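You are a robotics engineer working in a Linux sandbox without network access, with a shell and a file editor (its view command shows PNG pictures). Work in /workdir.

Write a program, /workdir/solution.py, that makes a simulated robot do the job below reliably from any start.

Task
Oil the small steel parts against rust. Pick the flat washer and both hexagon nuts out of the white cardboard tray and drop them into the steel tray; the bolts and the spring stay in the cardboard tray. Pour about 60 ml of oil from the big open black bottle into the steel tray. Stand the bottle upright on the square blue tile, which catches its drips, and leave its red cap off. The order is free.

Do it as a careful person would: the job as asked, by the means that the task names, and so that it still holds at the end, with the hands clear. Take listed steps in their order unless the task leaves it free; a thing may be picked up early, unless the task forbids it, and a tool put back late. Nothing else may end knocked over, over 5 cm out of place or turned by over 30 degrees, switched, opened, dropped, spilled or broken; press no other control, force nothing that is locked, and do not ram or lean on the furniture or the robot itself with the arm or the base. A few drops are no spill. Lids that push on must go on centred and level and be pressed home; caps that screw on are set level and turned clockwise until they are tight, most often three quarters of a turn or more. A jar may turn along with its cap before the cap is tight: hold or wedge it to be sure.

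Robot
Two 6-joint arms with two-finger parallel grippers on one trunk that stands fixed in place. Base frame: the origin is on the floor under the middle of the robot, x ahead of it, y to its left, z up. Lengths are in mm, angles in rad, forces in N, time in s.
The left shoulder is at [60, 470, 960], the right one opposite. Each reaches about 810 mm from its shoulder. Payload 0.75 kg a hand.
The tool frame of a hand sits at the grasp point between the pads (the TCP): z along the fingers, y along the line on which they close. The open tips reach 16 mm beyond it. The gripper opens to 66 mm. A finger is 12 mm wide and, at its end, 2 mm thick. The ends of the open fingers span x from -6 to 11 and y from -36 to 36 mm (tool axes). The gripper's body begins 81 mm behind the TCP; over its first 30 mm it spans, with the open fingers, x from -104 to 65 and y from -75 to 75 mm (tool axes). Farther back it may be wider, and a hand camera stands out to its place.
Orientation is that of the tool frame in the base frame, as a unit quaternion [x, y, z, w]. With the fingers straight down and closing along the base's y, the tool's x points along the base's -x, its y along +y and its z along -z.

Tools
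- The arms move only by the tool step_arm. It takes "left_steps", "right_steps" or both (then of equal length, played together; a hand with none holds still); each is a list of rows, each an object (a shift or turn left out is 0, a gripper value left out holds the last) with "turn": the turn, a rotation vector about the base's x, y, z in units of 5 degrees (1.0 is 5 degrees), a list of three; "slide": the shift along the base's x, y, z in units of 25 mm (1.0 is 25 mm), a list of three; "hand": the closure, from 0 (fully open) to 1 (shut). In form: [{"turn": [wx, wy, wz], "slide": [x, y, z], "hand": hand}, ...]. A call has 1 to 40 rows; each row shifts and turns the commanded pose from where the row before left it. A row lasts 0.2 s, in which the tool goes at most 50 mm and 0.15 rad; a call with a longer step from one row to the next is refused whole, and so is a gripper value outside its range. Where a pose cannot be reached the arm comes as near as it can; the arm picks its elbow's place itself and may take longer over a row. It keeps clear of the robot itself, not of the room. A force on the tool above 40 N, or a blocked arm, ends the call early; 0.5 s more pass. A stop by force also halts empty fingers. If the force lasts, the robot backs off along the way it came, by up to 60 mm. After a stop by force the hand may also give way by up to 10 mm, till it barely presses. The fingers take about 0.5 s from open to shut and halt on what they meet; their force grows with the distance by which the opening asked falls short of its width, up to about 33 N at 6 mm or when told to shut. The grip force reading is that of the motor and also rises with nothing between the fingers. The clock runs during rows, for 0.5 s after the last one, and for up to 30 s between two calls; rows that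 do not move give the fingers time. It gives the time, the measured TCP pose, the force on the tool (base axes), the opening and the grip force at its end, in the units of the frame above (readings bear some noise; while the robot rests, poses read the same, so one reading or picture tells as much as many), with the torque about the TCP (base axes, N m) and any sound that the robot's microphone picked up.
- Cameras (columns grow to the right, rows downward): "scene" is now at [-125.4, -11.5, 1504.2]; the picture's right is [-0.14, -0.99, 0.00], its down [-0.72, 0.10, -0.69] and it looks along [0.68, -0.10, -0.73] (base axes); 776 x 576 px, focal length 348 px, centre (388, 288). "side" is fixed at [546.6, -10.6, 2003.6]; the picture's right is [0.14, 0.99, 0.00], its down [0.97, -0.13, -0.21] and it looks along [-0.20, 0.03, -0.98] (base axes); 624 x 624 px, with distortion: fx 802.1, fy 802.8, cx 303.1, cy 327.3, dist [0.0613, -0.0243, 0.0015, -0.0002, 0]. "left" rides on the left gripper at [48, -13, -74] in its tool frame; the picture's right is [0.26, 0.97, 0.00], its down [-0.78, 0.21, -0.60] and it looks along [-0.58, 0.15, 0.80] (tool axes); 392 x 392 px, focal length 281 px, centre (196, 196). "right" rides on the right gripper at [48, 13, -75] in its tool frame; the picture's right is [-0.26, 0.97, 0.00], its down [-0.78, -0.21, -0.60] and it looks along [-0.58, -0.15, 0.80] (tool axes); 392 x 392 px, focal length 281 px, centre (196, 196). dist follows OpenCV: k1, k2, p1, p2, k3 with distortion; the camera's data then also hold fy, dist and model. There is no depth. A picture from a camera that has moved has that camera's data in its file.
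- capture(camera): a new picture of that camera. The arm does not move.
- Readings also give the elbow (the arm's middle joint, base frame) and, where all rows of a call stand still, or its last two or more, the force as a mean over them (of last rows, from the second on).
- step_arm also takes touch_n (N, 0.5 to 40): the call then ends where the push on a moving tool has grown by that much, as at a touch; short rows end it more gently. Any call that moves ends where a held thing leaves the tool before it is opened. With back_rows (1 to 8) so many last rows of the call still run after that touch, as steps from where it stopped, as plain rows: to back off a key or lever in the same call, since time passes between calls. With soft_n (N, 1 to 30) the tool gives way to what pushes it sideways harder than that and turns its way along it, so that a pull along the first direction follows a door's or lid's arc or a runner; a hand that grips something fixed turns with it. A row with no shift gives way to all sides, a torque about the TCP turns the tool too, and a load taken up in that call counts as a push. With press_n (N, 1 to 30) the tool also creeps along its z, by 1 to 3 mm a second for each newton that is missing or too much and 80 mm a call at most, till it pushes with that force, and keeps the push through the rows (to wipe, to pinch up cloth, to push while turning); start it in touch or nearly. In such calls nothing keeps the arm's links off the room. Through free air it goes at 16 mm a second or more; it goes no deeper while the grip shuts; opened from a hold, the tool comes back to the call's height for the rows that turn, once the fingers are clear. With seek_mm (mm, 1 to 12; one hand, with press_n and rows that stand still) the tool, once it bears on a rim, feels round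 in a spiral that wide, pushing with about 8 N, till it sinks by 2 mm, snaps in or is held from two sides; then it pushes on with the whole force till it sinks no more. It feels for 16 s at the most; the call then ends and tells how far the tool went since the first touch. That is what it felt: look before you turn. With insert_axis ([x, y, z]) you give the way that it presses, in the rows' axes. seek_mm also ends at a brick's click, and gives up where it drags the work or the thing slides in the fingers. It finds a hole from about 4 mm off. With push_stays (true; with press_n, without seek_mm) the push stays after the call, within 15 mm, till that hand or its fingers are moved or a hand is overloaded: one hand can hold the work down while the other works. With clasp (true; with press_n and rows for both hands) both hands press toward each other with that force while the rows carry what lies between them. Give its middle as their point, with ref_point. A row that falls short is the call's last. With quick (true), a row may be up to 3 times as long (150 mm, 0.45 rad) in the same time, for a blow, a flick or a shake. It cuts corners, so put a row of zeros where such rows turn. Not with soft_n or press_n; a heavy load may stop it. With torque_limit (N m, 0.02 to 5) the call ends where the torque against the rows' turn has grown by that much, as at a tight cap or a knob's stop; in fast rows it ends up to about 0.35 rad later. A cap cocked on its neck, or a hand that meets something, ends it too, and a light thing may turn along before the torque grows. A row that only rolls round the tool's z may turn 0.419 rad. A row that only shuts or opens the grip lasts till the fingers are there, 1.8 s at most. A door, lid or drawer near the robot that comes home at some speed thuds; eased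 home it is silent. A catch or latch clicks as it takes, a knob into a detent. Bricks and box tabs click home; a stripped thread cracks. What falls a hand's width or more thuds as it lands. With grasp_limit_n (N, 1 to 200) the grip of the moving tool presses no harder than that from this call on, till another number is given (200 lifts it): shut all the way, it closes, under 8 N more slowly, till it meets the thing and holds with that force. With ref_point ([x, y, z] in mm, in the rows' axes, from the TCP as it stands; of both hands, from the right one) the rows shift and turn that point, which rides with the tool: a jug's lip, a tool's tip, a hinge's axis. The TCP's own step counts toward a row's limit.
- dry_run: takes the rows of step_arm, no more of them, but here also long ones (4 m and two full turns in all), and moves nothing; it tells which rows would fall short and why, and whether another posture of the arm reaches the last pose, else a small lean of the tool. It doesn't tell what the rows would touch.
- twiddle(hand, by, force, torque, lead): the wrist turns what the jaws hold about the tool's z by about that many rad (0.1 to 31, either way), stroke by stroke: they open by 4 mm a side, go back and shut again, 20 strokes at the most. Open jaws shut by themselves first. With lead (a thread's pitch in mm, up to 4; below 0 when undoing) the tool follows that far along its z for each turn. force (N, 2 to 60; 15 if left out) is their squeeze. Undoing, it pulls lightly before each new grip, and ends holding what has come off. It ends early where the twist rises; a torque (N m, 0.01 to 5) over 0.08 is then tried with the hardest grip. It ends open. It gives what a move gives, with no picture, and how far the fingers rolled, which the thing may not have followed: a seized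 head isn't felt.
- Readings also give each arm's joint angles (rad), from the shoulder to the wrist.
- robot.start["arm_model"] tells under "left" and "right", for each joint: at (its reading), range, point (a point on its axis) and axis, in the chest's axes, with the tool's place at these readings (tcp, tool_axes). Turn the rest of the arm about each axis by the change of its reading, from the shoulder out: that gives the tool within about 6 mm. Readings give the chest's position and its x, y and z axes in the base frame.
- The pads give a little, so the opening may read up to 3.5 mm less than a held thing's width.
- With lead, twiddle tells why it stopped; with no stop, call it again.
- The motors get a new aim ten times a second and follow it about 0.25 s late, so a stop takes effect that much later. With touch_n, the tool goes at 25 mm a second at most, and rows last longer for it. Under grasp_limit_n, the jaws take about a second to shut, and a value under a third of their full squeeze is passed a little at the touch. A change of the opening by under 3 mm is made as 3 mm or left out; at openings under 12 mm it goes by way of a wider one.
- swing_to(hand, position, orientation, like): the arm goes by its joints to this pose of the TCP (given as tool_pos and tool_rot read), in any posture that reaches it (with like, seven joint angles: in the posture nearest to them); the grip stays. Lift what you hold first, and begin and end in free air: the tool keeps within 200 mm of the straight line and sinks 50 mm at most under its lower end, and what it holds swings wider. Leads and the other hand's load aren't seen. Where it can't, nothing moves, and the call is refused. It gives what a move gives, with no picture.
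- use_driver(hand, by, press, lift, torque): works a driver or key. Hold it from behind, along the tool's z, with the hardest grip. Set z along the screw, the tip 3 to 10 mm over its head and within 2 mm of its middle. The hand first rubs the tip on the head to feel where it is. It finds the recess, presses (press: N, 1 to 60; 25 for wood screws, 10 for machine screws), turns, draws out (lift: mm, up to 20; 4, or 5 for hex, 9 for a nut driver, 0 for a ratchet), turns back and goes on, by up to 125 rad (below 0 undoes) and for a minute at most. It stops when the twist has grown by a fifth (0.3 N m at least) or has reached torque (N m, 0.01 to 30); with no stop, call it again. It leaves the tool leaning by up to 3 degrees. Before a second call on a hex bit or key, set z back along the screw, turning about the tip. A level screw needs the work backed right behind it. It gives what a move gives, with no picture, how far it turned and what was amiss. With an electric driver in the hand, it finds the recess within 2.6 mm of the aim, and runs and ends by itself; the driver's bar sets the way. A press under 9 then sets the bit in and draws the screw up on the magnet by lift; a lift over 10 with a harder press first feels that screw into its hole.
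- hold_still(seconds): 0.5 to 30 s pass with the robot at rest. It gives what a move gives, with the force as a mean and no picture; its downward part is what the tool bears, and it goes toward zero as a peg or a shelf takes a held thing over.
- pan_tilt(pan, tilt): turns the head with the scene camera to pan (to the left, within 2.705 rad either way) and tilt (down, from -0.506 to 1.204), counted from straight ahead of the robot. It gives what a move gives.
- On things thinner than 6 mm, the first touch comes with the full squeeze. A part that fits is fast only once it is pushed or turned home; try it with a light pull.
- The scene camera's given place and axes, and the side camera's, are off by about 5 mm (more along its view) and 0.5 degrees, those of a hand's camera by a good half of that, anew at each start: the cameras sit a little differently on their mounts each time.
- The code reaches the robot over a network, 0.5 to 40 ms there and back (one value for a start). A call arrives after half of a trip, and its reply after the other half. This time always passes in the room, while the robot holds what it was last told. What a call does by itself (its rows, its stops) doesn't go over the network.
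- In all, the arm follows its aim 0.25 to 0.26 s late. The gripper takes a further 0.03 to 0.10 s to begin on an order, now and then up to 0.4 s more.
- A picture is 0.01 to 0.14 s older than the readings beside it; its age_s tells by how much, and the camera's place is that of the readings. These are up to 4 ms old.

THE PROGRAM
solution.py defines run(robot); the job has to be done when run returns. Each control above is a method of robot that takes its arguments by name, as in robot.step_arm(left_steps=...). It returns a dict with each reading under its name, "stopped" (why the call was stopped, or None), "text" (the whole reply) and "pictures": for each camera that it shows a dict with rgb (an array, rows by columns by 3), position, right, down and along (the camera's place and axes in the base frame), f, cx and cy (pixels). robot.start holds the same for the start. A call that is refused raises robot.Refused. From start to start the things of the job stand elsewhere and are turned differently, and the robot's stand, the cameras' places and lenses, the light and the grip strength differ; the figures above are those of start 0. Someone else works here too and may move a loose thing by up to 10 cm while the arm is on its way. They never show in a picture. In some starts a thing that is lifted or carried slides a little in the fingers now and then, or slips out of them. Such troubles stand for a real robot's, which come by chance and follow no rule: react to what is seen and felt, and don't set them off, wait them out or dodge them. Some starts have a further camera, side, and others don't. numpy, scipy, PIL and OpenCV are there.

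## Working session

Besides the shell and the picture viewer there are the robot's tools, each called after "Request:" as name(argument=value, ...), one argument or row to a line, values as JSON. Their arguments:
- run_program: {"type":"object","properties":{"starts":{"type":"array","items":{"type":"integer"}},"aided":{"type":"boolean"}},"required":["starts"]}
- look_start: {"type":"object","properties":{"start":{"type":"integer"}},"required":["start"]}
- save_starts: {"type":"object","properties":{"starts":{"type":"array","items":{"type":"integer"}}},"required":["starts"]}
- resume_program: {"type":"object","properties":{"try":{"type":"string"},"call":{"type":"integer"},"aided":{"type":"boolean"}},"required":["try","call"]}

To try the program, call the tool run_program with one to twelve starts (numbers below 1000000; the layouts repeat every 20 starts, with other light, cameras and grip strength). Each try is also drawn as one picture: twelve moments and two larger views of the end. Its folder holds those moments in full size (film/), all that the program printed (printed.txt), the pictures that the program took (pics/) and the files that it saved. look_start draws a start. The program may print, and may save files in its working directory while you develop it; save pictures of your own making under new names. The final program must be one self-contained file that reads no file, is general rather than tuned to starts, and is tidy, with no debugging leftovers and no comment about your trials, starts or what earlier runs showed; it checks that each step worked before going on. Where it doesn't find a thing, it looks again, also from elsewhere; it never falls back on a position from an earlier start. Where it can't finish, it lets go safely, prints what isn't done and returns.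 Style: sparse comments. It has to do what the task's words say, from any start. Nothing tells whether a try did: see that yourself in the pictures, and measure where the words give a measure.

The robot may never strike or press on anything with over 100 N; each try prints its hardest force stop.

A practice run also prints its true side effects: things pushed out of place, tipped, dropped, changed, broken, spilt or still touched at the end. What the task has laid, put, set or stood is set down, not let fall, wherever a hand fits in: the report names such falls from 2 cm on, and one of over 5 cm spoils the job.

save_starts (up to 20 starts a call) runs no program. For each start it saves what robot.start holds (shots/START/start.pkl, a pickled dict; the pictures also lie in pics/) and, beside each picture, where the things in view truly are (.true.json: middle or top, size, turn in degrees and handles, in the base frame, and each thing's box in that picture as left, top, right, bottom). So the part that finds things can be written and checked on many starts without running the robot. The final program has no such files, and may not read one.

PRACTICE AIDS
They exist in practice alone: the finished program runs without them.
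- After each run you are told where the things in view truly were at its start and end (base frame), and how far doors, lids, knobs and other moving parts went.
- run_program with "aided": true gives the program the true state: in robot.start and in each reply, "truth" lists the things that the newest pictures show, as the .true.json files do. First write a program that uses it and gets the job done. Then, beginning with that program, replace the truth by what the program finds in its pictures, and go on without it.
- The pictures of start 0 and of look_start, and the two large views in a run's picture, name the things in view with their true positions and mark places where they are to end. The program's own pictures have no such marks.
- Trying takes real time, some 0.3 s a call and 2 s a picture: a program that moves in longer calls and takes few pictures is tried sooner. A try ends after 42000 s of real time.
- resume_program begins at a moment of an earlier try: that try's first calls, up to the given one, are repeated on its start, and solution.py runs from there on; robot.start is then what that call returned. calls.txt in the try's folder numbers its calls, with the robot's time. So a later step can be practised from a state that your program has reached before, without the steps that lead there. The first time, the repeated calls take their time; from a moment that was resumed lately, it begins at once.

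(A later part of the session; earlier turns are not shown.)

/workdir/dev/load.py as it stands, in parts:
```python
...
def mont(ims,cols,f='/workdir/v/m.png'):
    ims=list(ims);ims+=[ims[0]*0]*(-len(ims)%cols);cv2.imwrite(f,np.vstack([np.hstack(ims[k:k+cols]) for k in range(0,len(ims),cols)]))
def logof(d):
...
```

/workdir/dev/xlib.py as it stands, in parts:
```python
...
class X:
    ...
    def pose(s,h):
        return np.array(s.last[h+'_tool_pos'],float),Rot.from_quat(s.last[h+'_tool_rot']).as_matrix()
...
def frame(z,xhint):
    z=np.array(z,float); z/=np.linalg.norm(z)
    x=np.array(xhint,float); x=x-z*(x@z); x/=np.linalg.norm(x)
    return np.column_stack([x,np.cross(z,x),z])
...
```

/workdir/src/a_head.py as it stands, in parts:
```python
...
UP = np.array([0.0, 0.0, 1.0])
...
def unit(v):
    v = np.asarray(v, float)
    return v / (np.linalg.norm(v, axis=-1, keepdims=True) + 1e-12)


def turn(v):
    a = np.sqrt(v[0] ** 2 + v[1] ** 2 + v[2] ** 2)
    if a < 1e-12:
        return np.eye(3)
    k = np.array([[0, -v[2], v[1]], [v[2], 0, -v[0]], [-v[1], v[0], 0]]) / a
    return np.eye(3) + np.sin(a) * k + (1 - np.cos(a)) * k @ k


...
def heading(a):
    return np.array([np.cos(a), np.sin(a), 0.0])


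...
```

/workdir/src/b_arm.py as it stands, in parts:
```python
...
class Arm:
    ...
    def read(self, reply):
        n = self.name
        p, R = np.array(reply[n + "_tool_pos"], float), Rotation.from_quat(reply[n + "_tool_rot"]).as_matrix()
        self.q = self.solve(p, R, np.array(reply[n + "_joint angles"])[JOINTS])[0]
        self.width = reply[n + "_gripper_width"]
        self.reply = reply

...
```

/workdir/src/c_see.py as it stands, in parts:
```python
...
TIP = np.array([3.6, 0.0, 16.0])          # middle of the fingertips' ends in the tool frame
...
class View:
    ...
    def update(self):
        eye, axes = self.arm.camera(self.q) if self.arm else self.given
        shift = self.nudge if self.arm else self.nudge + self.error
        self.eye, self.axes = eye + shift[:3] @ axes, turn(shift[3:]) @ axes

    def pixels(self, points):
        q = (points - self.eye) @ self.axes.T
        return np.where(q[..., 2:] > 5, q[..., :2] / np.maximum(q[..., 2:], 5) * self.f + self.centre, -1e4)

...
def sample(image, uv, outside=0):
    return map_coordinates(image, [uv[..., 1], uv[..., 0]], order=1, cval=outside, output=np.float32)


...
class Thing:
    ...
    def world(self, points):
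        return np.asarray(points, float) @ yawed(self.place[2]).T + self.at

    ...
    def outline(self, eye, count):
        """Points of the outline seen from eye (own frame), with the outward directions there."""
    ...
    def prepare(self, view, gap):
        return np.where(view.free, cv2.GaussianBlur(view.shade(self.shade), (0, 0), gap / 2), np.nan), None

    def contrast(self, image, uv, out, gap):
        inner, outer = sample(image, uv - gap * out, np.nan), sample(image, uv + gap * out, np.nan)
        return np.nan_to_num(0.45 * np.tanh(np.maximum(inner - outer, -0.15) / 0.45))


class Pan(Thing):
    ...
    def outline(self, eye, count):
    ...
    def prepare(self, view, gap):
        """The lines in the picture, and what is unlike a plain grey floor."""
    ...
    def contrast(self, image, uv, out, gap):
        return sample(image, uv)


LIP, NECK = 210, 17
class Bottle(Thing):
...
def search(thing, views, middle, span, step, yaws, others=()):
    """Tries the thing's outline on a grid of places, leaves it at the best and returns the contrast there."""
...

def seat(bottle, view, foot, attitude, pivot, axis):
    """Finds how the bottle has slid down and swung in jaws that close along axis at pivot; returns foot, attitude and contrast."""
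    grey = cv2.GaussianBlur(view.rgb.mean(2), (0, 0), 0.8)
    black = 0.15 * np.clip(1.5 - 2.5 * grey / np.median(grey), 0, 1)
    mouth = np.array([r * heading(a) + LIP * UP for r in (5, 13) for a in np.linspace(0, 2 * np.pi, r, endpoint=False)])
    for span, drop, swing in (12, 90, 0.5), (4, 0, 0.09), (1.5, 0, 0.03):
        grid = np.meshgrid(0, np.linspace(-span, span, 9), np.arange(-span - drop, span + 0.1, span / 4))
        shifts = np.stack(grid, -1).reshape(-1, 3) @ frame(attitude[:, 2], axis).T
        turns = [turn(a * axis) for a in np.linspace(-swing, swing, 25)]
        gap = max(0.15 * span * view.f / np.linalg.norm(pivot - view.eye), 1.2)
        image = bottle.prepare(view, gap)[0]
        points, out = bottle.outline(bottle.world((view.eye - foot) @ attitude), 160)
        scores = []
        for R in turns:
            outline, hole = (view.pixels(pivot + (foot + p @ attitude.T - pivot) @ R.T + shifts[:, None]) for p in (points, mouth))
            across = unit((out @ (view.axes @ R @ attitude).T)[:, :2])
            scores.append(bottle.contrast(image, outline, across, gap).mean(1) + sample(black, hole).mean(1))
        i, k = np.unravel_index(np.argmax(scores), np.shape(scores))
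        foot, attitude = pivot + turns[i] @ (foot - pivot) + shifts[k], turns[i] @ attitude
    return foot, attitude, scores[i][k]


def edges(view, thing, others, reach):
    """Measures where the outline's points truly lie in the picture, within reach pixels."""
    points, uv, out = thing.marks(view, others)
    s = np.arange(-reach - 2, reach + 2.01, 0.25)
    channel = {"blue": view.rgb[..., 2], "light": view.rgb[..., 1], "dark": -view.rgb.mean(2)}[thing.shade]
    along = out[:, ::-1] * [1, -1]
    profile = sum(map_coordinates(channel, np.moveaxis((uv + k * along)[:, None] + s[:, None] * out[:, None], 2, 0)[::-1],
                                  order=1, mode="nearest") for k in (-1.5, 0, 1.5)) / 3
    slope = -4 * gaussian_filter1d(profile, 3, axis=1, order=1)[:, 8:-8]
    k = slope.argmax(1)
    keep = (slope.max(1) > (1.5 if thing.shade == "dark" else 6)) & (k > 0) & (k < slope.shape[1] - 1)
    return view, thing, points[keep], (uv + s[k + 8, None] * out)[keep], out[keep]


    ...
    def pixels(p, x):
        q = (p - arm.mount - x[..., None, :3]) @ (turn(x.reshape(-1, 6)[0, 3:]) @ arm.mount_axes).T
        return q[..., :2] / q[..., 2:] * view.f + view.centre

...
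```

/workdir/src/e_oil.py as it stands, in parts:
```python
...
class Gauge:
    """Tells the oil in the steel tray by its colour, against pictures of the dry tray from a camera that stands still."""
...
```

View /workdir/v/m.png

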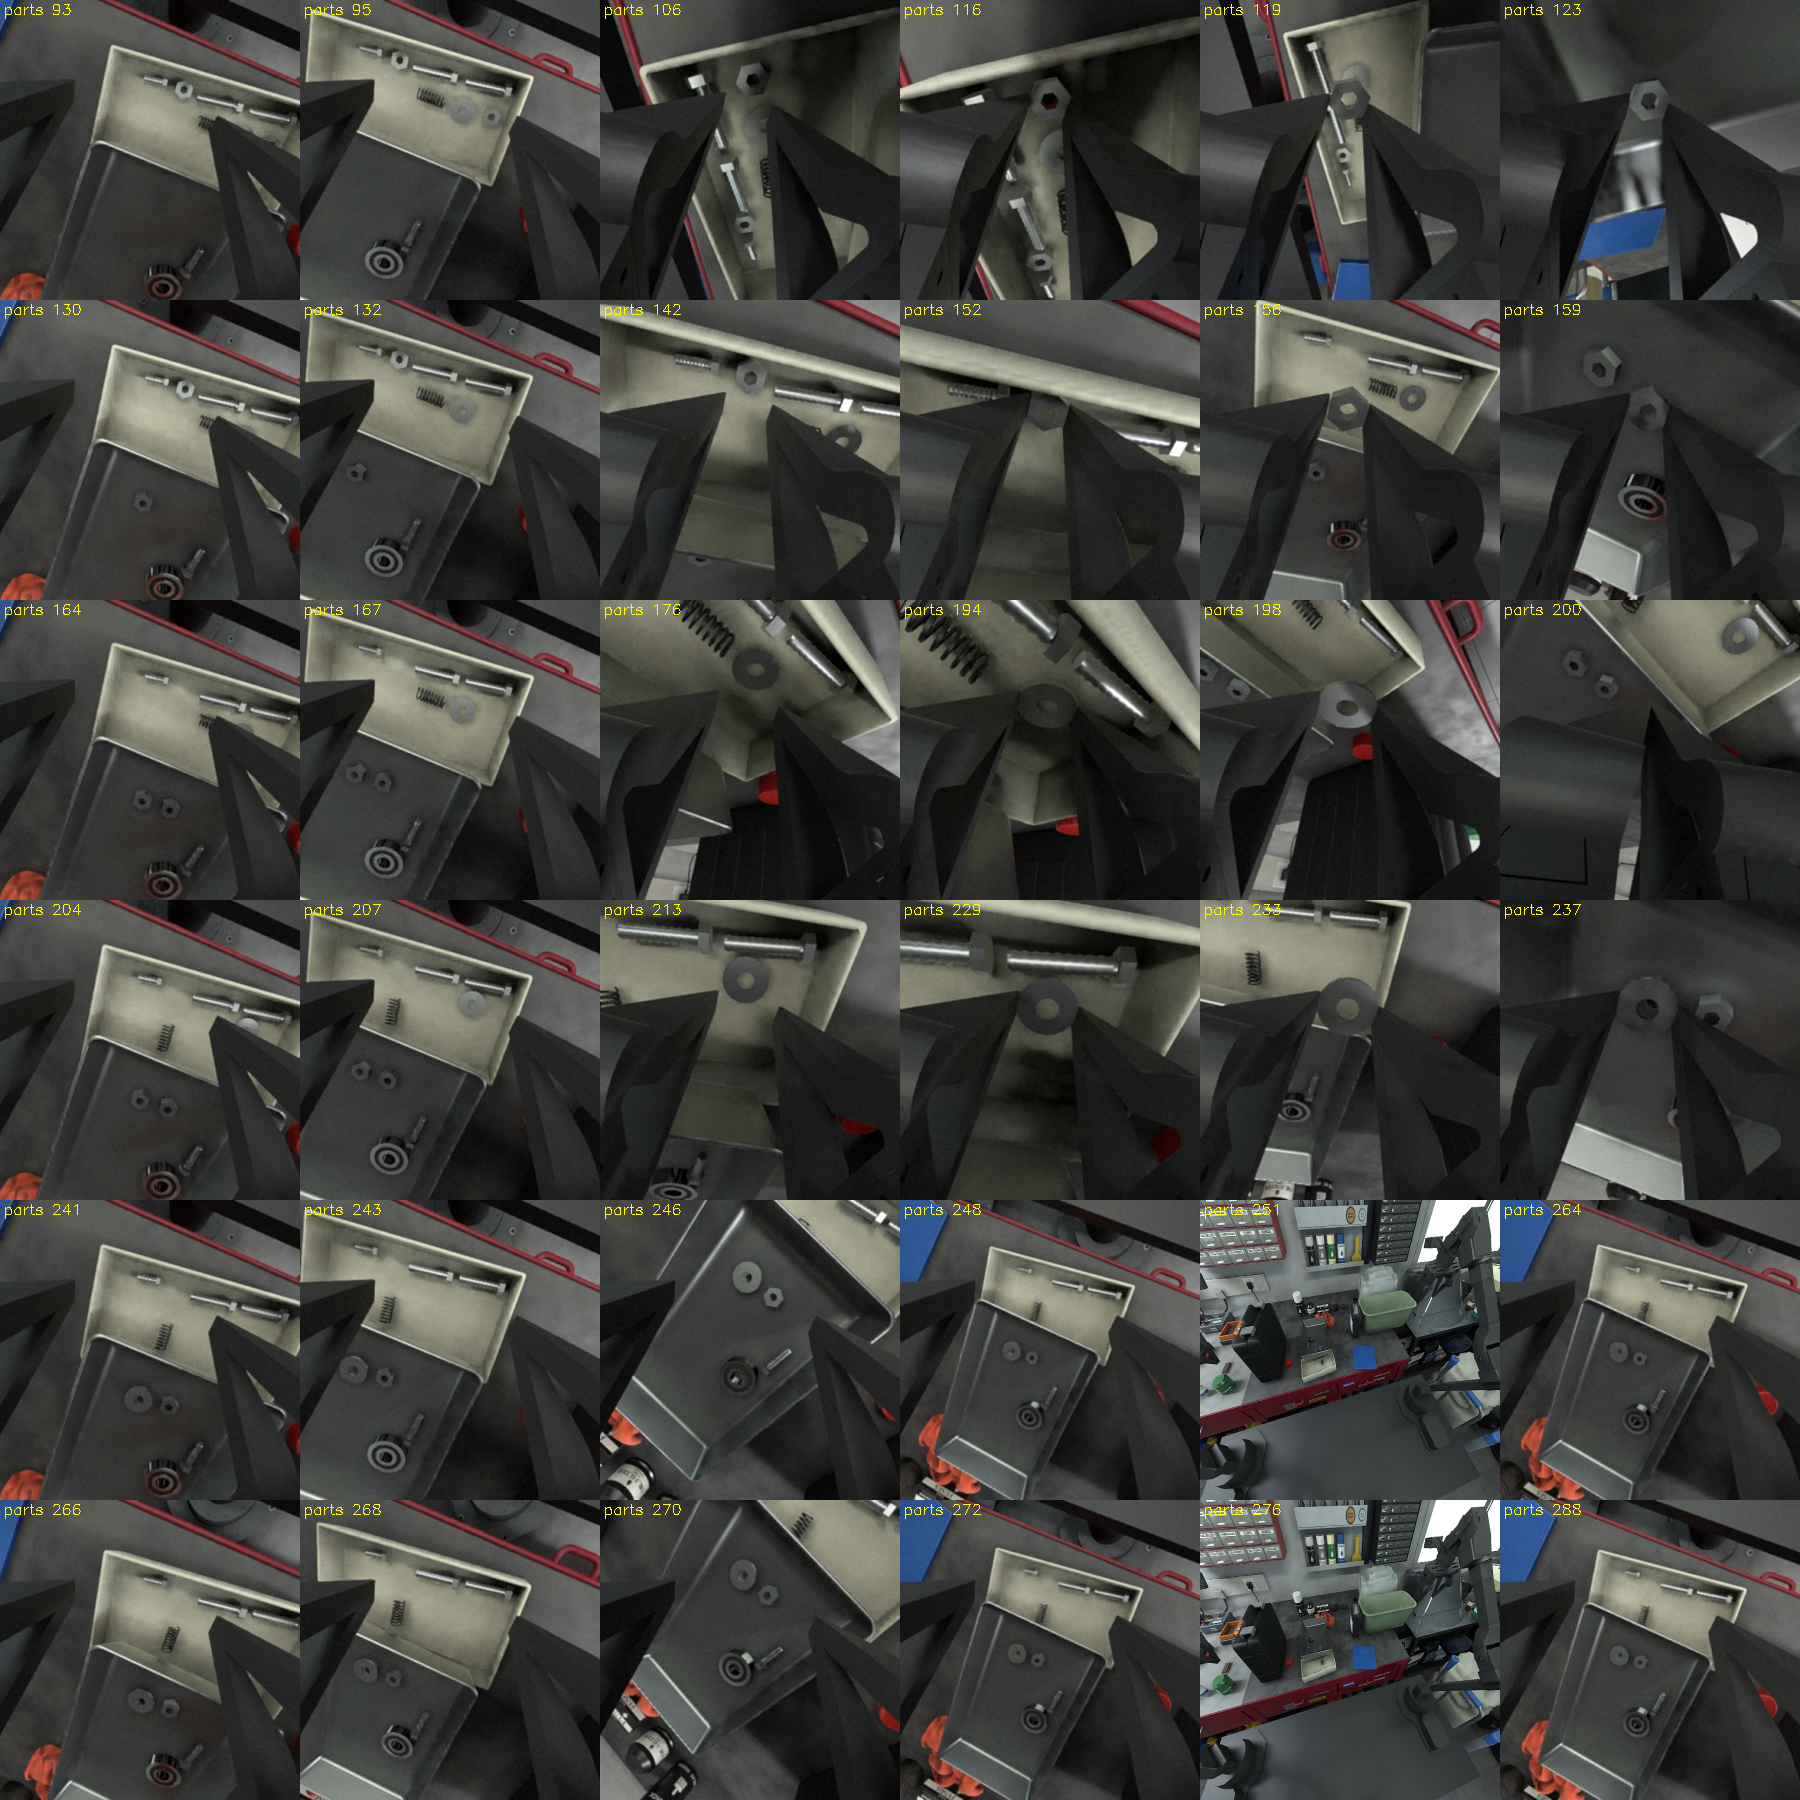

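```bash
cd /workdir && python3 - <<'E'
import glob,re,numpy as np
for f in sorted(glob.glob('runs/0[12]*/out.txt')):
    L=open(f).read().splitlines()
    for i,l in enumerate(L):
        if l.startswith('pinch'):
            o=[]
            for m in L[i+1:]:
                if m.startswith('pinch') or m.startswith('in steel'): break
                if m.startswith(('grip','lifted','drop')): o.append(m.split()[0]+re.search(r'w=(\S+)',m).group(1))
            if 'washer' in l or len(o)!=3: print(f[5:-8],l[6:],o)
E
```

```text
012_start0 washer [370.3 178.1 914. ] 0.71 180.0 [  8.7  -0.  -99.6] 33.0 ['grip0.0', 'lifted33.1']
012_start0 washer [372.5 155.2 914. ] 1.46 -145.0 [ 28.   19.6 -94. ] 33.0 ['lifted33.1']
012_start0 washer [372.9 156.3 914. ] 1.6 160.0 [ 24.3  -8.9 -96.6] 33.0 ['grip0.0', 'lifted33.1']
012_start0 washer [375.  171.1 914. ] 0.28 180.0 [ 17.4  -0.  -98.5] 35.0 ['grip25.8', 'lifted25.8', 'drop25.8']
015_start1 nut [301.6  50.8 914. ] 0.42 -175.0 [ -8.7  -0.8 -99.6] 23.1 ['lifted22.6']
015_start1 nut [301.1  50.8 914. ] 0.42 -175.0 [ -8.7  -0.8 -99.6] 23.1 ['lifted22.6']
015_start1 nut [301.1  50.8 914. ] 0.42 -175.0 [ -8.7  -0.8 -99.6] 23.1 ['lifted23.2']
015_start1 washer [324.3 129.  914. ] 0.7 180.0 [  8.7  -0.  -99.6] 33.0 ['grip26.0', 'lifted26.0', 'drop0.0']
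015_start3 washer [316.3 126.6 914. ] 0.69 180.0 [  8.7  -0.  -99.6] 33.0 ['grip25.9', 'lifted25.9', 'drop25.9']
015_start5 washer [328.  178.8 914. ] 0.67 180.0 [  8.7  -0.  -99.6] 33.0 ['grip25.8', 'lifted25.8', 'drop25.8']
015_start6 washer [318.4 126.7 914. ] 0.68 180.0 [  8.7  -0.  -99.6] 33.0 ['grip25.9', 'lifted25.9', 'drop25.9']
018_start0 nut [347.4 100.3 914. ] 0.42 -175.0 [ -8.7  -0.8 -99.6] 23.1 ['grip0.0', 'lifted22.9']
018_start0 nut [412.4  88.1 914. ] 2.32 -80.0 [  3.  -17.1 -98.5] 23.4 ['lifted23.8']
018_start0 nut [412.3  88.6 914. ] 2.28 -80.0 [  3.  -17.1 -98.5] 23.4 ['lifted23.8']
018_start0 nut [412.9  88.1 914. ] 2.67 -100.0 [ -1.5  -8.6 -99.6] 24.8 ['lifted24.9']
018_start0 nut [412.4  88.1 914. ] 2.33 -80.0 [  3.  -17.1 -98.5] 23.4 ['lifted23.2']
018_start0 nut [412.4  87.6 914. ] 2.44 100.0 [  4.5 -25.5 -96.6] 23.4 ['lifted23.8']
018_start1 washer [324.1 128.3 914. ] 0.68 180.0 [  8.7  -0.  -99.6] 33.0 ['grip26.0', 'lifted26.0', 'drop0.0']
018_start11 washer [317.5 135.  914. ] 0.8 180.0 [  8.7  -0.  -99.6] 33.0 ['grip25.7', 'lifted25.7', 'drop25.7']
018_start12 washer [319.  129.5 914. ] 0.75 180.0 [  8.7  -0.  -99.6] 33.0 ['grip25.9', 'lifted25.9', 'drop25.9']
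018_start16 nut [299.9  52.2 914. ] 0.43 -175.0 [ -8.7  -0.8 -99.6] 21.2 ['lifted20.7']
018_start19 nut [295.3  53.2 914. ] 0.5 -175.0 [ -8.7  -0.8 -99.6] 23.2 ['lifted23.4']
018_start19 washer [317.6 131.7 914. ] 0.71 180.0 [  8.7  -0.  -99.6] 33.0 ['grip25.9', 'lifted25.9', 'drop25.9']
018_start4 washer [321.8 182.  914. ] 0.67 180.0 [  8.7  -0.  -99.6] 33.0 ['grip25.9', 'lifted25.9', 'drop25.9']
018_start9 washer [315.1 179.9 914. ] 0.69 180.0 [  8.7  -0.  -99.6] 33.0 ['grip25.9', 'lifted25.9', 'drop25.9']
019_start0 washer [371. 178. 914.] 0.92 -145.0 [ 31.3  21.9 -92.4] 35.0 ['grip25.8', 'lifted25.8', 'drop25.8']
019_start16 nut [299.8  51.4 914. ] 0.41 -175.0 [ -8.7  -0.8 -99.6] 23.2 ['lifted23.7']
019_start16 washer [322.1 128.8 914. ] 0.89 -145.0 [ 31.3  21.9 -92.4] 35.0 ['grip25.8', 'lifted26.1', 'drop26.1']
020_start1 washer [324.4 128.4 914. ] 0.9 -145.0 [ 31.3  21.9 -92.4] 35.0 ['grip26.0', 'lifted26.0', 'drop26.0']
020_start12 washer [317.8 130.3 914. ] 0.88 -145.0 [ 28.   19.6 -94. ] 35.0 ['grip25.8', 'lifted25.9', 'drop25.9']
020_start4 washer [323.  182.7 914. ] 0.9 180.0 [  8.7  -0.  -99.6] 33.0 ['grip25.9', 'lifted25.9', 'drop25.9']
020_start9 washer [315.4 179.6 914. ] 0.89 -145.0 [ 31.3  21.9 -92.4] 35.0 ['grip25.5', 'lifted25.5', 'drop25.5']
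021_start16 washer [322.3 129.4 914. ] 0.89 -145.0 [ 28.   19.6 -94. ] 35.0 ['grip25.8', 'lifted25.8', 'drop0.0']
021_start16 washer [315.3 133.7 914. ] 0.33 180.0 [   0.    0. -100.] 35.0 ['grip26.4', 'lifted26.4', 'drop26.4']
021_start19 washer [317.2 131.7 914. ] 0.89 -145.0 [ 31.3  21.9 -92.4] 35.0 ['lifted34.9']
021_start19 washer [316.8 130.6 914. ] 0.56 180.0 [  8.7  -0.  -99.6] 35.0 ['grip25.9', 'lifted25.9', 'drop25.9']
021_start4 washer [322.4 180.4 914. ] 0.91 -145.0 [ 31.3  21.9 -92.4] 35.0 ['grip25.8', 'lifted25.8', 'drop25.8']
021_start7 washer [328.7 127.4 914. ] 0.89 -145.0 [ 31.3  21.9 -92.4] 35.0 ['grip25.8', 'lifted25.8', 'drop25.8']
```

```bash
cd /workdir && for s in 4 7 19; do grep "^tilt\|^poured\|^after\|^back" runs/021_start$s/out.txt | awk '$5>0.05||NF==2' | awk '{printf "%s/%.1f ",($3==""?$1:$3),($5==""?$2:$5)}'; echo; grep "^flare\|^grip.* r p" runs/021_start$s/out.txt | cut -c1-130;  grep "slid\|TRUE centre" runs/021_start$s/out.txt | paste - - | cut -c1-170; done; cat dev/w7.py
```

```text
93.46/0.2 93.53/1.8 93.7/2.8 93.84/5.5 93.94/7.7 94.02/9.1 94.02/11.0 94.02/12.8 94.19/14.7 94.46/16.0 94.59/18.9 94.59/21.1 94.12/23.6 93.95/24.5 93.94/25.4 93.45/26.3 93.37/26.0 93.7/26.3 93.78/26.3 93.94/26.4 94.09/27.4 94.09/27.5 94.62/28.5 94.62/30.3 94.36/32.1 back/32.0 back/31.5 back/31.0 poured/10.3 91.21/10.5 92.53/10.6 92.96/10.8 93.69/10.7 94.37/11.2 94.04/37.9 back/39.2 back/39.8 back/40.1 poured/50.6 after/50.3 after/50.4 after/50.4 
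grip     t=258.9 r p=[ 546.7 -145.6 1125.1] err=[ 1.3 -0.2  1.6] [ 0.  -0.3  0.3] F=[-7.8 -4.4 -0.3] S=-3.6 w=32.8 q=[0.7, 0.26, 1
grip     t=333.5 r p=[ 327.5 -160.8 1027.8] err=[ 0.3  0.4 -0.2] [-0.2 -0.3  0.1] F=[-1.6 -4.6  0.9] S=-0.6 w=55.4 q=[0.99, -0.27,
slid 19.5 [  5.8   5.9 -17.7] [ 1.7 -1.7  0. ] 0.19	  TRUE centre: from old [-1.9 -2.2  0.1] from new [-4.  -4.3 18.1] tilt 0
slid 5.0 [0.8 0.8 4.6] [-0.2  0.2 -0. ] 0.184	  TRUE centre: from old [-4.4 -3.7 19.3] from new [-5.6 -4.9 14.7] tilt 2
slid 14.7 [-4.8 -4.9 13. ] [-2.5  2.5 -0. ] 0.188	  TRUE centre: from old [-6.6 -2.8 18.1] from new [-6.8 -3.1  4.9] tilt 2
slid 5.6 [-0.9 -0.9 -2.5] [ 0.7 -0.7  0. ] 0.247	  TRUE centre: from old [-3.1 -3.3 -1.7] from new [-0.8 -1.   0.8] tilt 1
slid 6.4 [-0.8 -0.8 -3.5] [ 0.8 -0.8 -0. ] 0.245	  TRUE centre: from old [-3.3 -3.2 -2.2] from new [-0.9 -0.8  1.4] tilt 1
slid 2.7 [ 0.8 -0.  -2.4] [ 0.   0.1 -0. ] 0.299	  TRUE centre: from old [-3.7  1.7  0.8] from new [-4.7  1.7  3.1] tilt 0
slid 6.4 [-0.6  0.   5.5] [0.  1.1 0. ] 0.243	  TRUE centre: from old [-2.4  0.8 -0.6] from new [-3.8  0.8 -6.2] tilt 68
slid 6.0 [ 1.5 -0.  -5.7] [-0.  -0.9  0. ] 0.302	  TRUE centre: from old [-3.6  0.5 -4.3] from new [-3.4  0.5  1.5] tilt 1
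slid 6.8 [ 0.9 -0.  -6.5] [-0.  -0.9 -0. ] 0.294	  TRUE centre: from old [-3.8  0.8 -5. ] from new [-3.1  0.8  1.5] tilt 1
93.28/0.7 93.37/1.2 93.56/2.4 93.85/3.7 94.16/6.6 94.25/7.9 94.21/11.7 94.29/14.6 94.29/16.4 93.89/18.7 93.72/21.0 93.71/20.7 93.64/21.1 93.54/21.5 93.47/21.8 93.71/22.5 94.72/22.9 94.3/25.2 94.22/26.2 93.91/26.9 93.69/27.8 94.04/28.3 94.21/28.8 94.22/29.1 94.22/30.1 94.22/30.8 94.43/31.0 94.29/32.3 94.19/32.9 back/32.4 back/32.0 back/32.4 poured/35.0 after/35.7 after/36.9 after/37.6 
grip     t=271.6 r p=[ 559.8 -182.  1123.5] err=[0.3 1.  0. ] [-0.1  0.1 -0. ] F=[-14.1  -4.6   0.4] S=-3.3 w=32.5 q=[0.31, 0.37, 
grip     t=340.7 r p=[ 327.7 -146.8 1028.6] err=[1.2 1.7 0.6] [-0.1 -0.1  0. ] F=[ -3.9 -10.6  -0.5] S=-6.4 w=55.5 q=[1.06, -0.22,
slid 2.5 [ 0.1 -0.1  0.3] [-0.5 -0.5 -0. ] 0.209	  TRUE centre: from old [ 0.  -2.1  0.4] from new [ 0.9 -3.   0.1] tilt 0
slid 2.4 [-0.2  0.2 -0.6] [-0.4 -0.4  0. ] 0.214	  TRUE centre: from old [-0.  -3.  -0.6] from new [ 0.9 -4.  -0. ] tilt 0
slid 3.5 [ 1.4 -1.3 -2.9] [-0.4 -0.4  0. ] 0.207	  TRUE centre: from old [ 0.6 -3.  -0.3] from new [ 0.  -2.4  2.5] tilt 1
slid 10.2 [-1.5  1.4 -7.5] [ 1.7  1.7 -0. ] 0.14	  TRUE centre: from old [ 3.2 -2.  -0.9] from new [ 1.2 -0.   6.7] tilt 1
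slid 91.9 [-23.9  23.1 -81.3] [10.8 11.2 -0. ] 0.139	  TRUE centre: from old [ 2.7 -2.4 -1.7] from new [-11.1  11.   82.5] tilt 0
slid 3.6 [ 2.4  0.  -2.7] [-0.  -0.4  0. ] 0.281	  TRUE centre: from old [-1.9  2.3  0.5] from new [-3.4  2.3  3.2] tilt 0
slid 4.2 [ 0.8 -0.   4. ] [0.  0.1 0. ] 0.226	  TRUE centre: from old [-0.3  0.1  2.7] from new [-1.4  0.1 -1.4] tilt 68
slid 2.7 [ 0.2 -0.  -1.9] [ 0.   0.4 -0. ] 0.267	  TRUE centre: from old [-2.6  2.5 -0.3] from new [-3.7  2.5  1.6] tilt 1
slid 3.6 [-2.3 -0.  -2. ] [-0.   1.4  0. ] 0.231	  TRUE centre: from old [-1.6  1.4  0. ] from new [-2.2  1.4  2. ] tilt 0
92.17/0.4 92.35/1.0 92.77/2.4 92.84/4.5 93.09/6.5 93.34/9.2 93.14/12.1 93.11/13.8 93.03/16.4 93.0/18.2 93.0/19.7 92.56/21.1 92.59/21.8 92.76/22.3 92.6/23.4 93.01/24.0 92.92/24.5 93.09/25.1 92.85/26.2 93.1/26.8 93.26/27.2 93.16/28.1 93.16/28.9 93.07/29.8 93.07/30.5 93.07/31.2 93.07/31.7 93.07/32.1 93.23/32.9 93.14/33.3 back/33.4 back/50.2 back/50.3 poured/50.3 after/50.2 after/50.3 after/50.2 
grip     t=289.2 r p=[ 521.4 -169.9 1125.8] err=[ 1.3 -0.3  2.3] [ 0.  -0.5 -0. ] F=[-13.1 -11.7  -6.7] S=-10.8 w=33.1 q=[0.7, 0.1
grip     t=359.6 r p=[ 312.8 -197.3 1028.2] err=[0.  1.  0.2] [-0.1 -0.1  0.2] F=[-5.7 -5.5  0.8] S=-4.4 w=55.4 q=[1.04, -0.36, 2.
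slid 6.5 [-2.7 -2.9  1.4] [-2.1  1.9  0. ] 0.187	  TRUE centre: from old [ 2.7 -0.6 -0.1] from new [ 1.7 -1.7 -1.4] tilt 1
slid 3.9 [-1.1 -1.2  2.3] [ 0.3 -0.3 -0. ] 0.195	  TRUE centre: from old [ 1.7 -1.7 -0.5] from new [ 3.3  0.1 -2.8] tilt 1
slid 9.4 [-1.9 -2.1  2.9] [-2.4  2.2 -0. ] 0.161	  TRUE centre: from old [ 1.7  0.4 -0.5] from new [-0.5 -2.1 -3.3] tilt 1
slid 6.6 [ 3.9  4.4 -2.9] [ 1.9 -1.7  0. ] 0.251	  TRUE centre: from old [-1.   0.2 -4. ] from new [-1.6 -0.5 -0.9] tilt 2
slid 5.4 [ 2.2  2.4 -3.6] [ 1.5 -1.3  0. ] 0.248	  TRUE centre: from old [-1.5 -1.  -3.9] from new [-1.2 -0.6 -0.2] tilt 3
slid 1.2 [ 1.2  0.  -0. ] [ 0.  -0.1  0. ] 0.303	  TRUE centre: from old [-1.5 -0.3  1.5] from new [-2.5 -0.3  1.5] tilt 0
slid 2.8 [-1.8 -0.  -2.1] [-0.   0.5  0. ] 0.231	  TRUE centre: from old [-1.1 -1.7 -1.7] from new [-0.3 -1.7  0.5] tilt 68
slid 3.6 [ 1.3  0.  -3.4] [ 0.  -0.1  0. ] 0.291	  TRUE centre: from old [-2.3  0.5 -2.2] from new [-3.2  0.5  1.2] tilt 0
slid 4.1 [ 0.9  0.  -4. ] [-0.  -0.1 -0. ] 0.285	  TRUE centre: from old [-1.2 -0.  -3.5] from new [-1.8 -0.   0.5] tilt 0
exec(open('/workdir/dev/load.py').read())
A,T,V,L=logof('018_start16');arm=A['left'];tile,card,steel,b=T
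for off in([0,0,0],[50,50,0]):
  card.place[:]=np.array([330,80,np.radians(-84)])+off;steel.place[:]=np.array([490,80,0])+off
  for part in(NUT,WASHER):
    for loc in([-30,20],[0,30],[40,33],[70,36],[-70,36],[0,37],[0,43],[-82,43],[82,43]):
        if abs(loc[1])+part.outer>52 or abs(loc[0])+part.outer>97: continue
        at=card.world([*loc,4]);t0=time.time()
        ws=pinches(arm,part,at,0.3,card,steel,lambda p:np.full(len(p),20.))
        for k,(cost,offset,R,op) in enumerate(ws[:200]):
            above=arm.posture(at+offset-125*R[:,2],R)
            if above is not None and arm.joints_for(at+offset,R,above) is not None: break
        w=at+offset+hand_points(arm,op)@R.T
        print(off,part.name,at-off,k,round(cost,2),'facing',np.degrees(bearing(R[:,0])).round(),'lean',np.degrees(np.arcsin(R[2,0])).round(),'gaps',round(card_gap(card,w),1),round(steel_gap(steel,w),1),above,round(time.time()-t0,1))
```

```bash
cd /workdir && cat > dev/x6.py <<'E'
exec(open('/workdir/dev/load.py').read())
ims=[]
for d,sel in (('021_start4',[-30,-22,-18,-15,-14,-9,-8,-5,-4]),('021_start7',[-30,-25,-20,-12,-8,-5,-4,-3,-1]),('021_start19',[-34,-30,-25,-20,-12,-8,-7,-6,-1])):
    A,T,V,L=logof(d);V=[v for v in V if v.tag in('pour','after')]
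    g=Gauge(V[0],T[2]);am=[g.read(v) for v in V]
    for k in sel:
        v=V[k];m=np.uint8(255*(v.rgb[:290,60:280,::-1]/255)**.8).copy();cv2.putText(m,f'{v.clock:.0f} {am[k]:.1f}',(3,284),0,.5,(0,255,255));ims.append(m)
mont(ims,9)
E
python3 dev/x6.py
```

```text
(no output)
```

View /workdir/v/m.png

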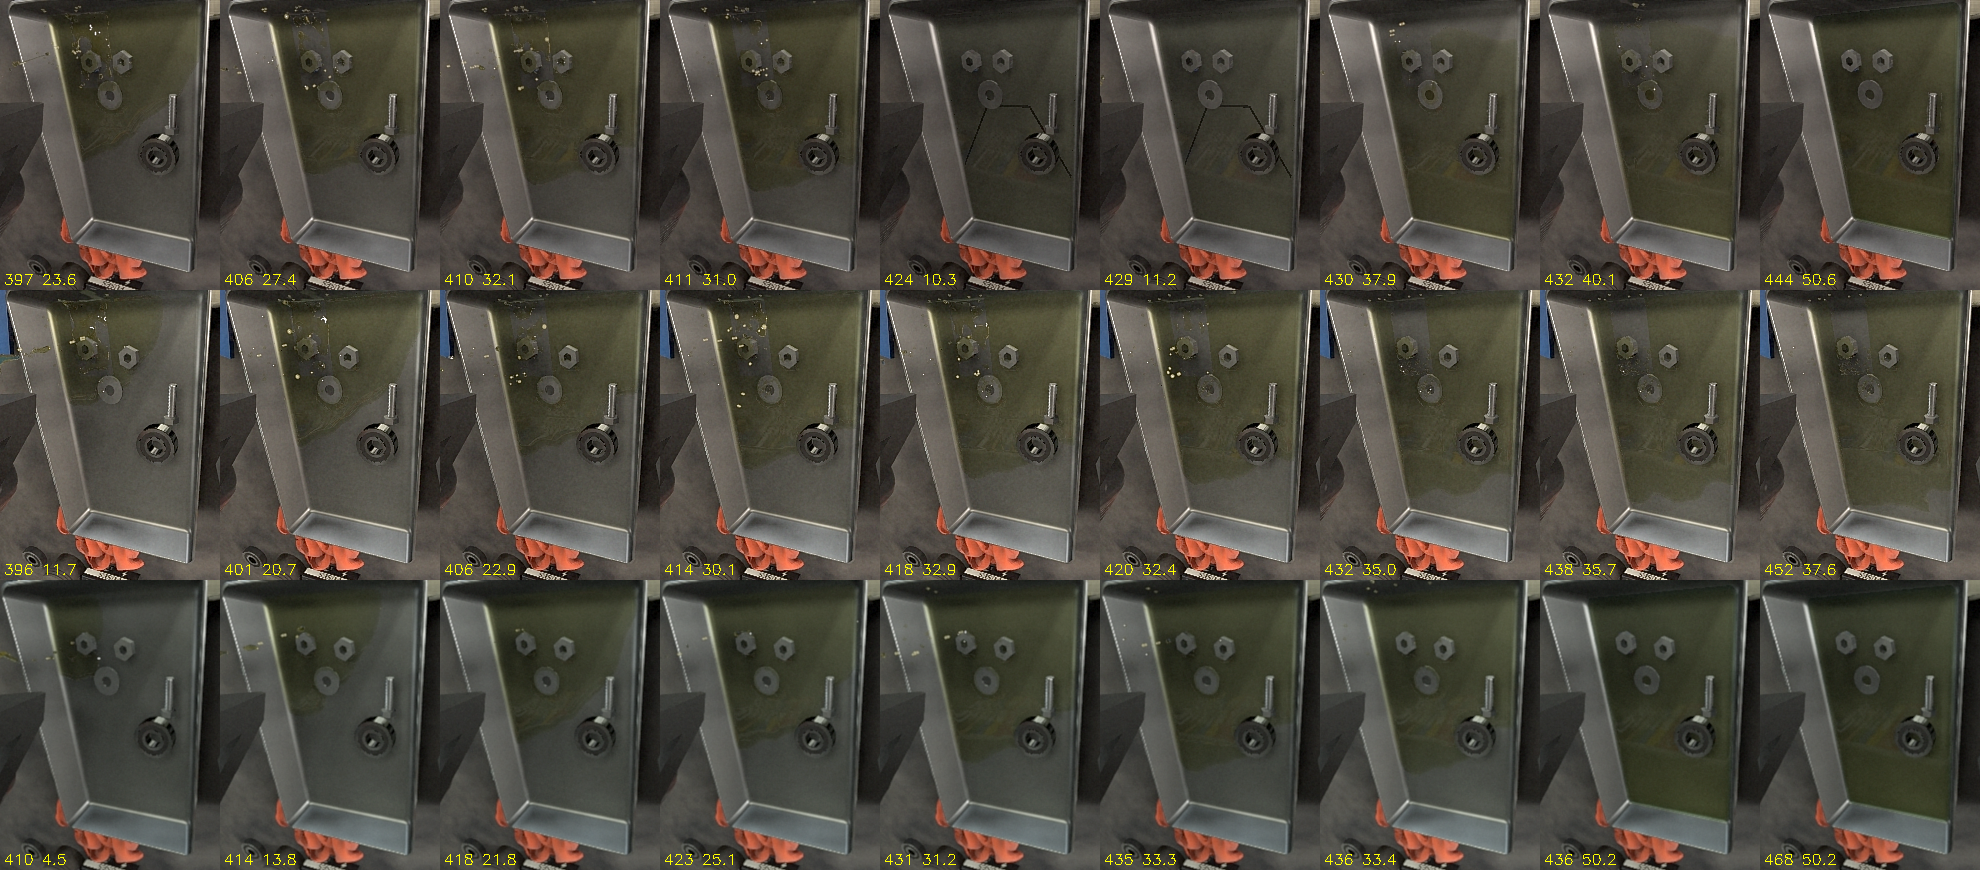

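```bash
cd /workdir && cat > dev/x7.py <<'E'
exec(open('/workdir/dev/load.py').read())
ims=[]
for d in sys.argv[1:]:
    A,T,V,L=logof(d)
    ks=[i for i,v in enumerate(V) if L['views'][i]['hold'] is not None and v.cam=='scene' and L['views'][i]['rw']<45]
    hold=L['views'][ks[0]]['hold']
    for i in [ks[0]-1,ks[0],ks[2],ks[-1]]:
        v=V[i];r=L['views'][i];a=A['right'];a.width=r['rw'];p,R=a.pose(v.qs[1])
        foot,att=p+R@hold[0],R@hold[1];b=T[3];s=2.5 if v.cam=='scene' else 1
        m=cv2.resize(np.uint8(255*(v.rgb[...,::-1]/255)**.6),None,fx=s,fy=s,interpolation=cv2.INTER_CUBIC)
        e=cv2.Canny(cv2.resize(v.free*255,None,fx=s,fy=s,interpolation=0),50,100);m[e>0]=(255,0,255)
        pts=b.outline(b.world((v.eye-foot)@att),90)[0]
        for u in v.pixels(foot+pts@att.T): cv2.circle(m,tuple(np.int32((u+.5)*s)),1,(0,255,255),-1)
        if s>1: c=np.int32(v.pixels(foot+att@[0,0,130])*s);m=m[c[1]-196:c[1]+196,c[0]-196:c[0]+196]
        ims.append(m)
mont(ims,4)
E
python3 dev/x7.py 021_start4 021_start7 021_start19
```

```text
(no output)
```

View /workdir/v/m.png

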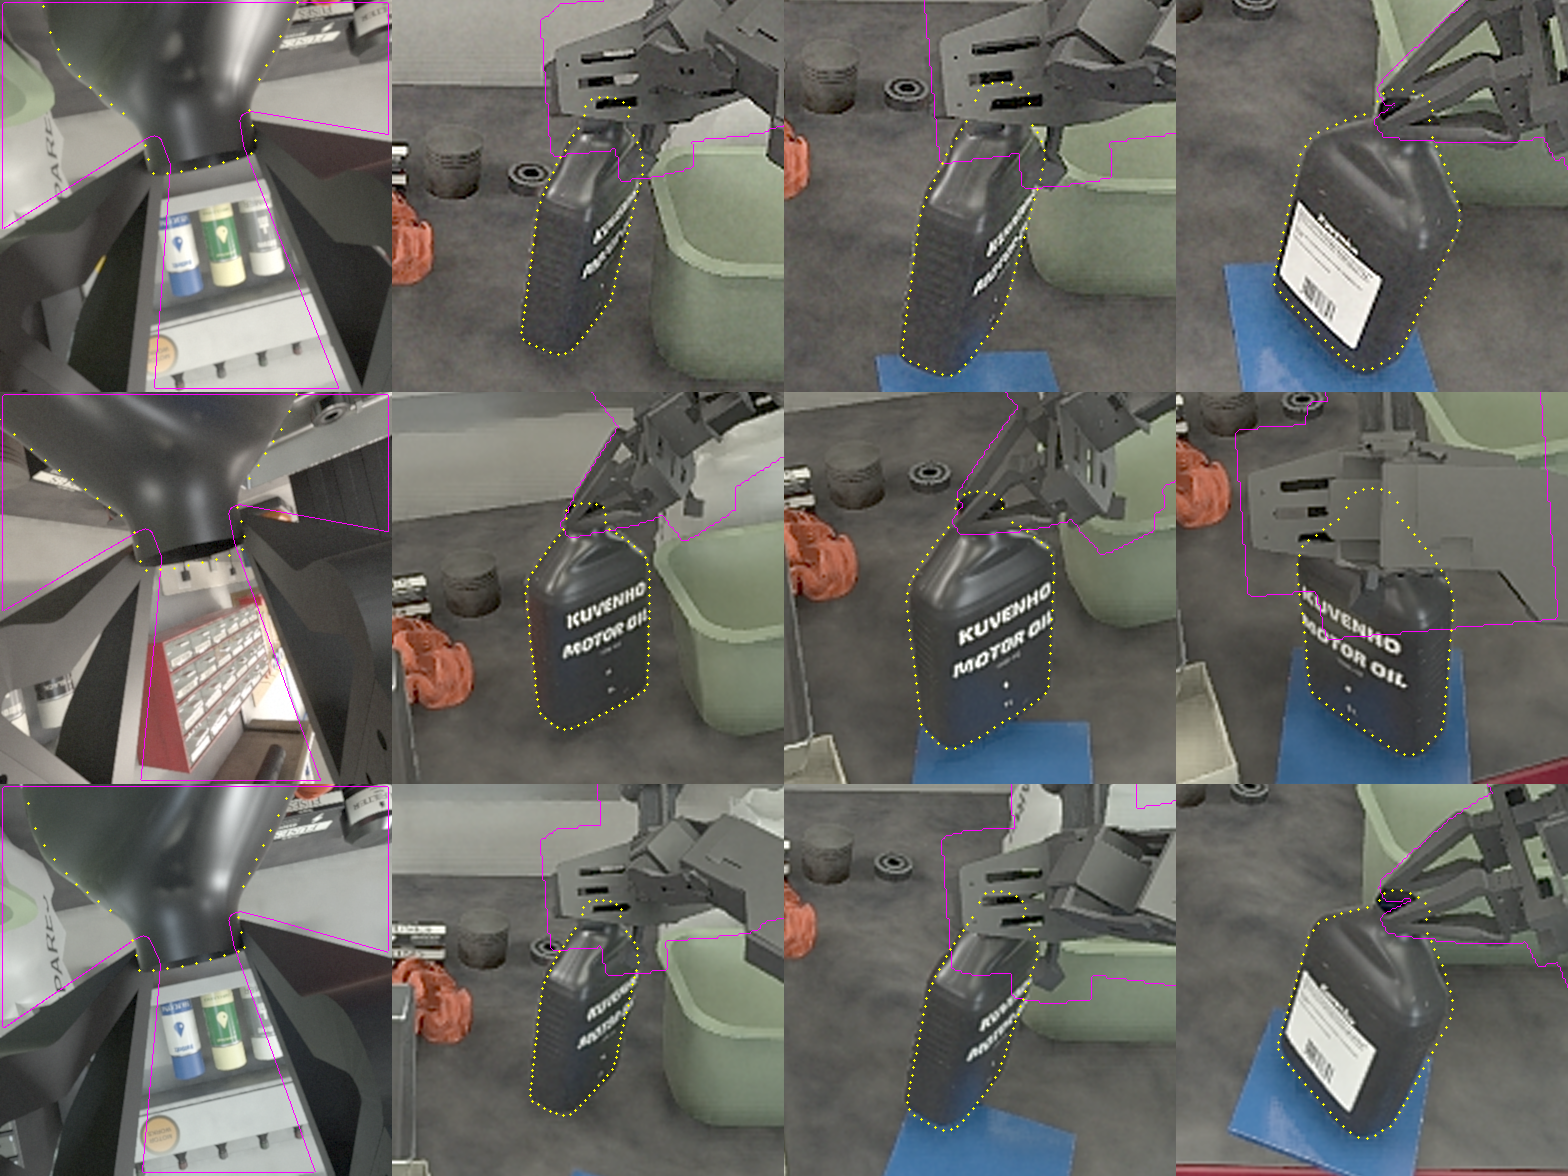

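```bash
cd /workdir && python3 - <<'E'
def rep(a,b):
    global s
    assert s.count(a)==1,(s.count(a),a)
    s=s.replace(a,b)
s=open('src/c_see.py').read()
a=s.index('def seat(');b=s.index('def edges(')
new='''def seat(bottle, views, foot, attitude, pivot, axis, mouth_shows):
    """Finds how the bottle has slid down and swung in jaws that close along axis at pivot; returns foot, attitude and contrast."""
    mouth = np.array([r * heading(a) + LIP * UP for r in (5, 13) for a in np.linspace(0, 2 * np.pi, r, endpoint=False)])
    for span, drop, swing in (12, min(LIP + 10 - (pivot - foot) @ attitude[:, 2], 90), 0.5), (4, 0, 0.09), (1.5, 0, 0.03):
        grid = np.meshgrid(0, np.linspace(-span, span, 9), -np.arange(-span, span + max(drop, 0) + 0.1, span / 4))
        shifts = np.stack(grid, -1).reshape(-1, 3) @ frame(attitude[:, 2], axis).T
        turns = [turn(a * axis) for a in np.linspace(-swing, swing, 25)]
        scores = np.zeros((len(turns), len(shifts)))
        for view in views:
            gap = max(0.15 * span * view.f / np.linalg.norm(pivot - view.eye), 1.2)
            image, grey = bottle.prepare(view, gap)[0], cv2.GaussianBlur(view.rgb.mean(2), (0, 0), 0.8)
            black = 0.15 * mouth_shows * np.clip(1.5 - 2.5 * grey / np.median(grey), 0, 1)
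            points, out = bottle.outline(bottle.world((view.eye - foot) @ attitude), 160)
            for i, R in enumerate(turns):
                outline, hole = (view.pixels(pivot + (foot + p @ attitude.T - pivot) @ R.T + shifts[:, None]) for p in (points, mouth))
                across = unit((out @ (view.axes @ R @ attitude).T)[:, :2])
                scores[i] += bottle.contrast(image, outline, across, gap).mean(1) + sample(black, hole).mean(1)
        i, k = np.unravel_index(scores.argmax(), scores.shape)
        foot, attitude = pivot + turns[i] @ (foot - pivot) + shifts[k], turns[i] @ attitude
    return foot, attitude, scores[i, k]


'''
open('src/c_see.py','w').write(s[:a]+new+s[b:])
E
cat > dev/x2.py <<'E'
exec(open('/workdir/dev/load.py').read())
for d in sys.argv[1:]:
    A,T,V,L=logof(d)
    ks=[i for i,v in enumerate(V) if L['views'][i]['hold'] is not None and v.cam=='scene' and L['views'][i]['rw']<45]
    hold=L['views'][ks[0]]['hold'];vr=V[ks[0]-1]
    for i in ks:
        v=V[i];r=L['views'][i];a=A['right'];a.width=r['rw'];p,R=a.pose(v.qs[1]);vr.q=v.qs[1];vr.update()
        foot,att=p+R@hold[0],R@hold[1];b=T[3];pv=p+R@TIP;o=[]
        for up,sw in (0,0),(12,0.2):
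            Q=turn(sw*R[:,1])
            f,a2,sc=seat(b,[v,vr],pv+Q@(foot+up*att[:,2]-pv),Q@att,pv,R[:,1],False)
            o+=['mouth',att.T@(f+a2@[0,0,LIP]-foot)-[0,0,LIP],'foot',att.T@(f-foot),round(sc,3)]
        print(d,*o)
E
python3 dev/x2.py 021_start4 021_start7 021_start19
```

```text
021_start4 mouth [0.72 0.72 0.41] foot [0.35 0.35 0.41] 0.189 mouth [0.59 0.59 0.24] foot [0.46 0.46 0.24] 0.188
021_start4 mouth [1.06 1.06 0.07] foot [1.06 1.06 0.07] 0.188 mouth [ 3.2   3.22 -0.1 ] foot [ 0.49  0.49 -0.07] 0.181
021_start4 mouth [ 2.37  2.38 -0.18] foot [-0.47 -0.47 -0.14] 0.17 mouth [ 1.86  1.87 -0.13] foot [-0.48 -0.49 -0.1 ] 0.169
021_start4 mouth [-0.26 -0.26 -8.03] foot [ 0.11  0.11 -8.03] 0.207 mouth [-0.03 -0.03 -8.51] foot [-0.28 -0.28 -8.51] 0.207
021_start4 mouth [-0.53 -0.53 -9.03] foot [-0.16 -0.16 -9.03] 0.207 mouth [-0.55 -0.55 -9.2 ] foot [-0.05 -0.05 -9.2 ] 0.208
021_start7 mouth [-1.89  1.83 -1.51] foot [ 0.25 -0.24 -1.49] 0.193 mouth [-1.81  1.75 -1.7 ] foot [ 0.2  -0.2  -1.68] 0.191
021_start7 mouth [-2.63  2.54 -1.91] foot [ 0.27 -0.26 -1.88] 0.194 mouth [-2.36  2.28 -1.7 ] foot [ 0.03 -0.03 -1.67] 0.197
021_start7 mouth [-0.51  0.49 -1.48] foot [ 1.38 -1.33 -1.46] 0.183 mouth [-0.11  0.11 -2.  ] foot [ 1.15 -1.11 -2.  ] 0.182
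021_start7 mouth [-5.83  5.62 -2.37] foot [ 3.36 -3.24 -1.98] 0.182 mouth [-3.75  3.62 -2.17] foot [ 3.42 -3.3  -1.93] 0.188
021_start7 mouth [-1.15  1.11 -1.44] foot [ 3.26 -3.14 -1.35] 0.166 mouth [-4.02  3.88 -2.04] foot [ 3.15 -3.04 -1.81] 0.162
021_start19 mouth [5.21 5.78 0.27] foot [-1.93 -2.15  0.54] 0.198 mouth [5.92 6.57 0.02] foot [-1.11 -1.23  0.29] 0.197
021_start19 mouth [5.16 5.73 0.25] foot [-0.57 -0.64  0.43] 0.201 mouth [5.4  6.   0.42] foot [-0.92 -1.02  0.63] 0.201
021_start19 mouth [5.18 5.74 0.26] foot [-0.91 -1.01  0.45] 0.175 mouth [5.4  6.   0.42] foot [-0.92 -1.02  0.63] 0.175
021_start19 mouth [ 5.13  5.69 -0.22] foot [ 1.62  1.79 -0.16] 0.209 mouth [ 6.05  6.71 -0.  ] foot [1.37 1.52 0.11] 0.208
021_start19 mouth [ 4.49  4.98 -0.08] foot [0.03 0.04 0.02] 0.206 mouth [3.81 4.23 0.2 ] foot [0.18 0.2  0.27] 0.206
```

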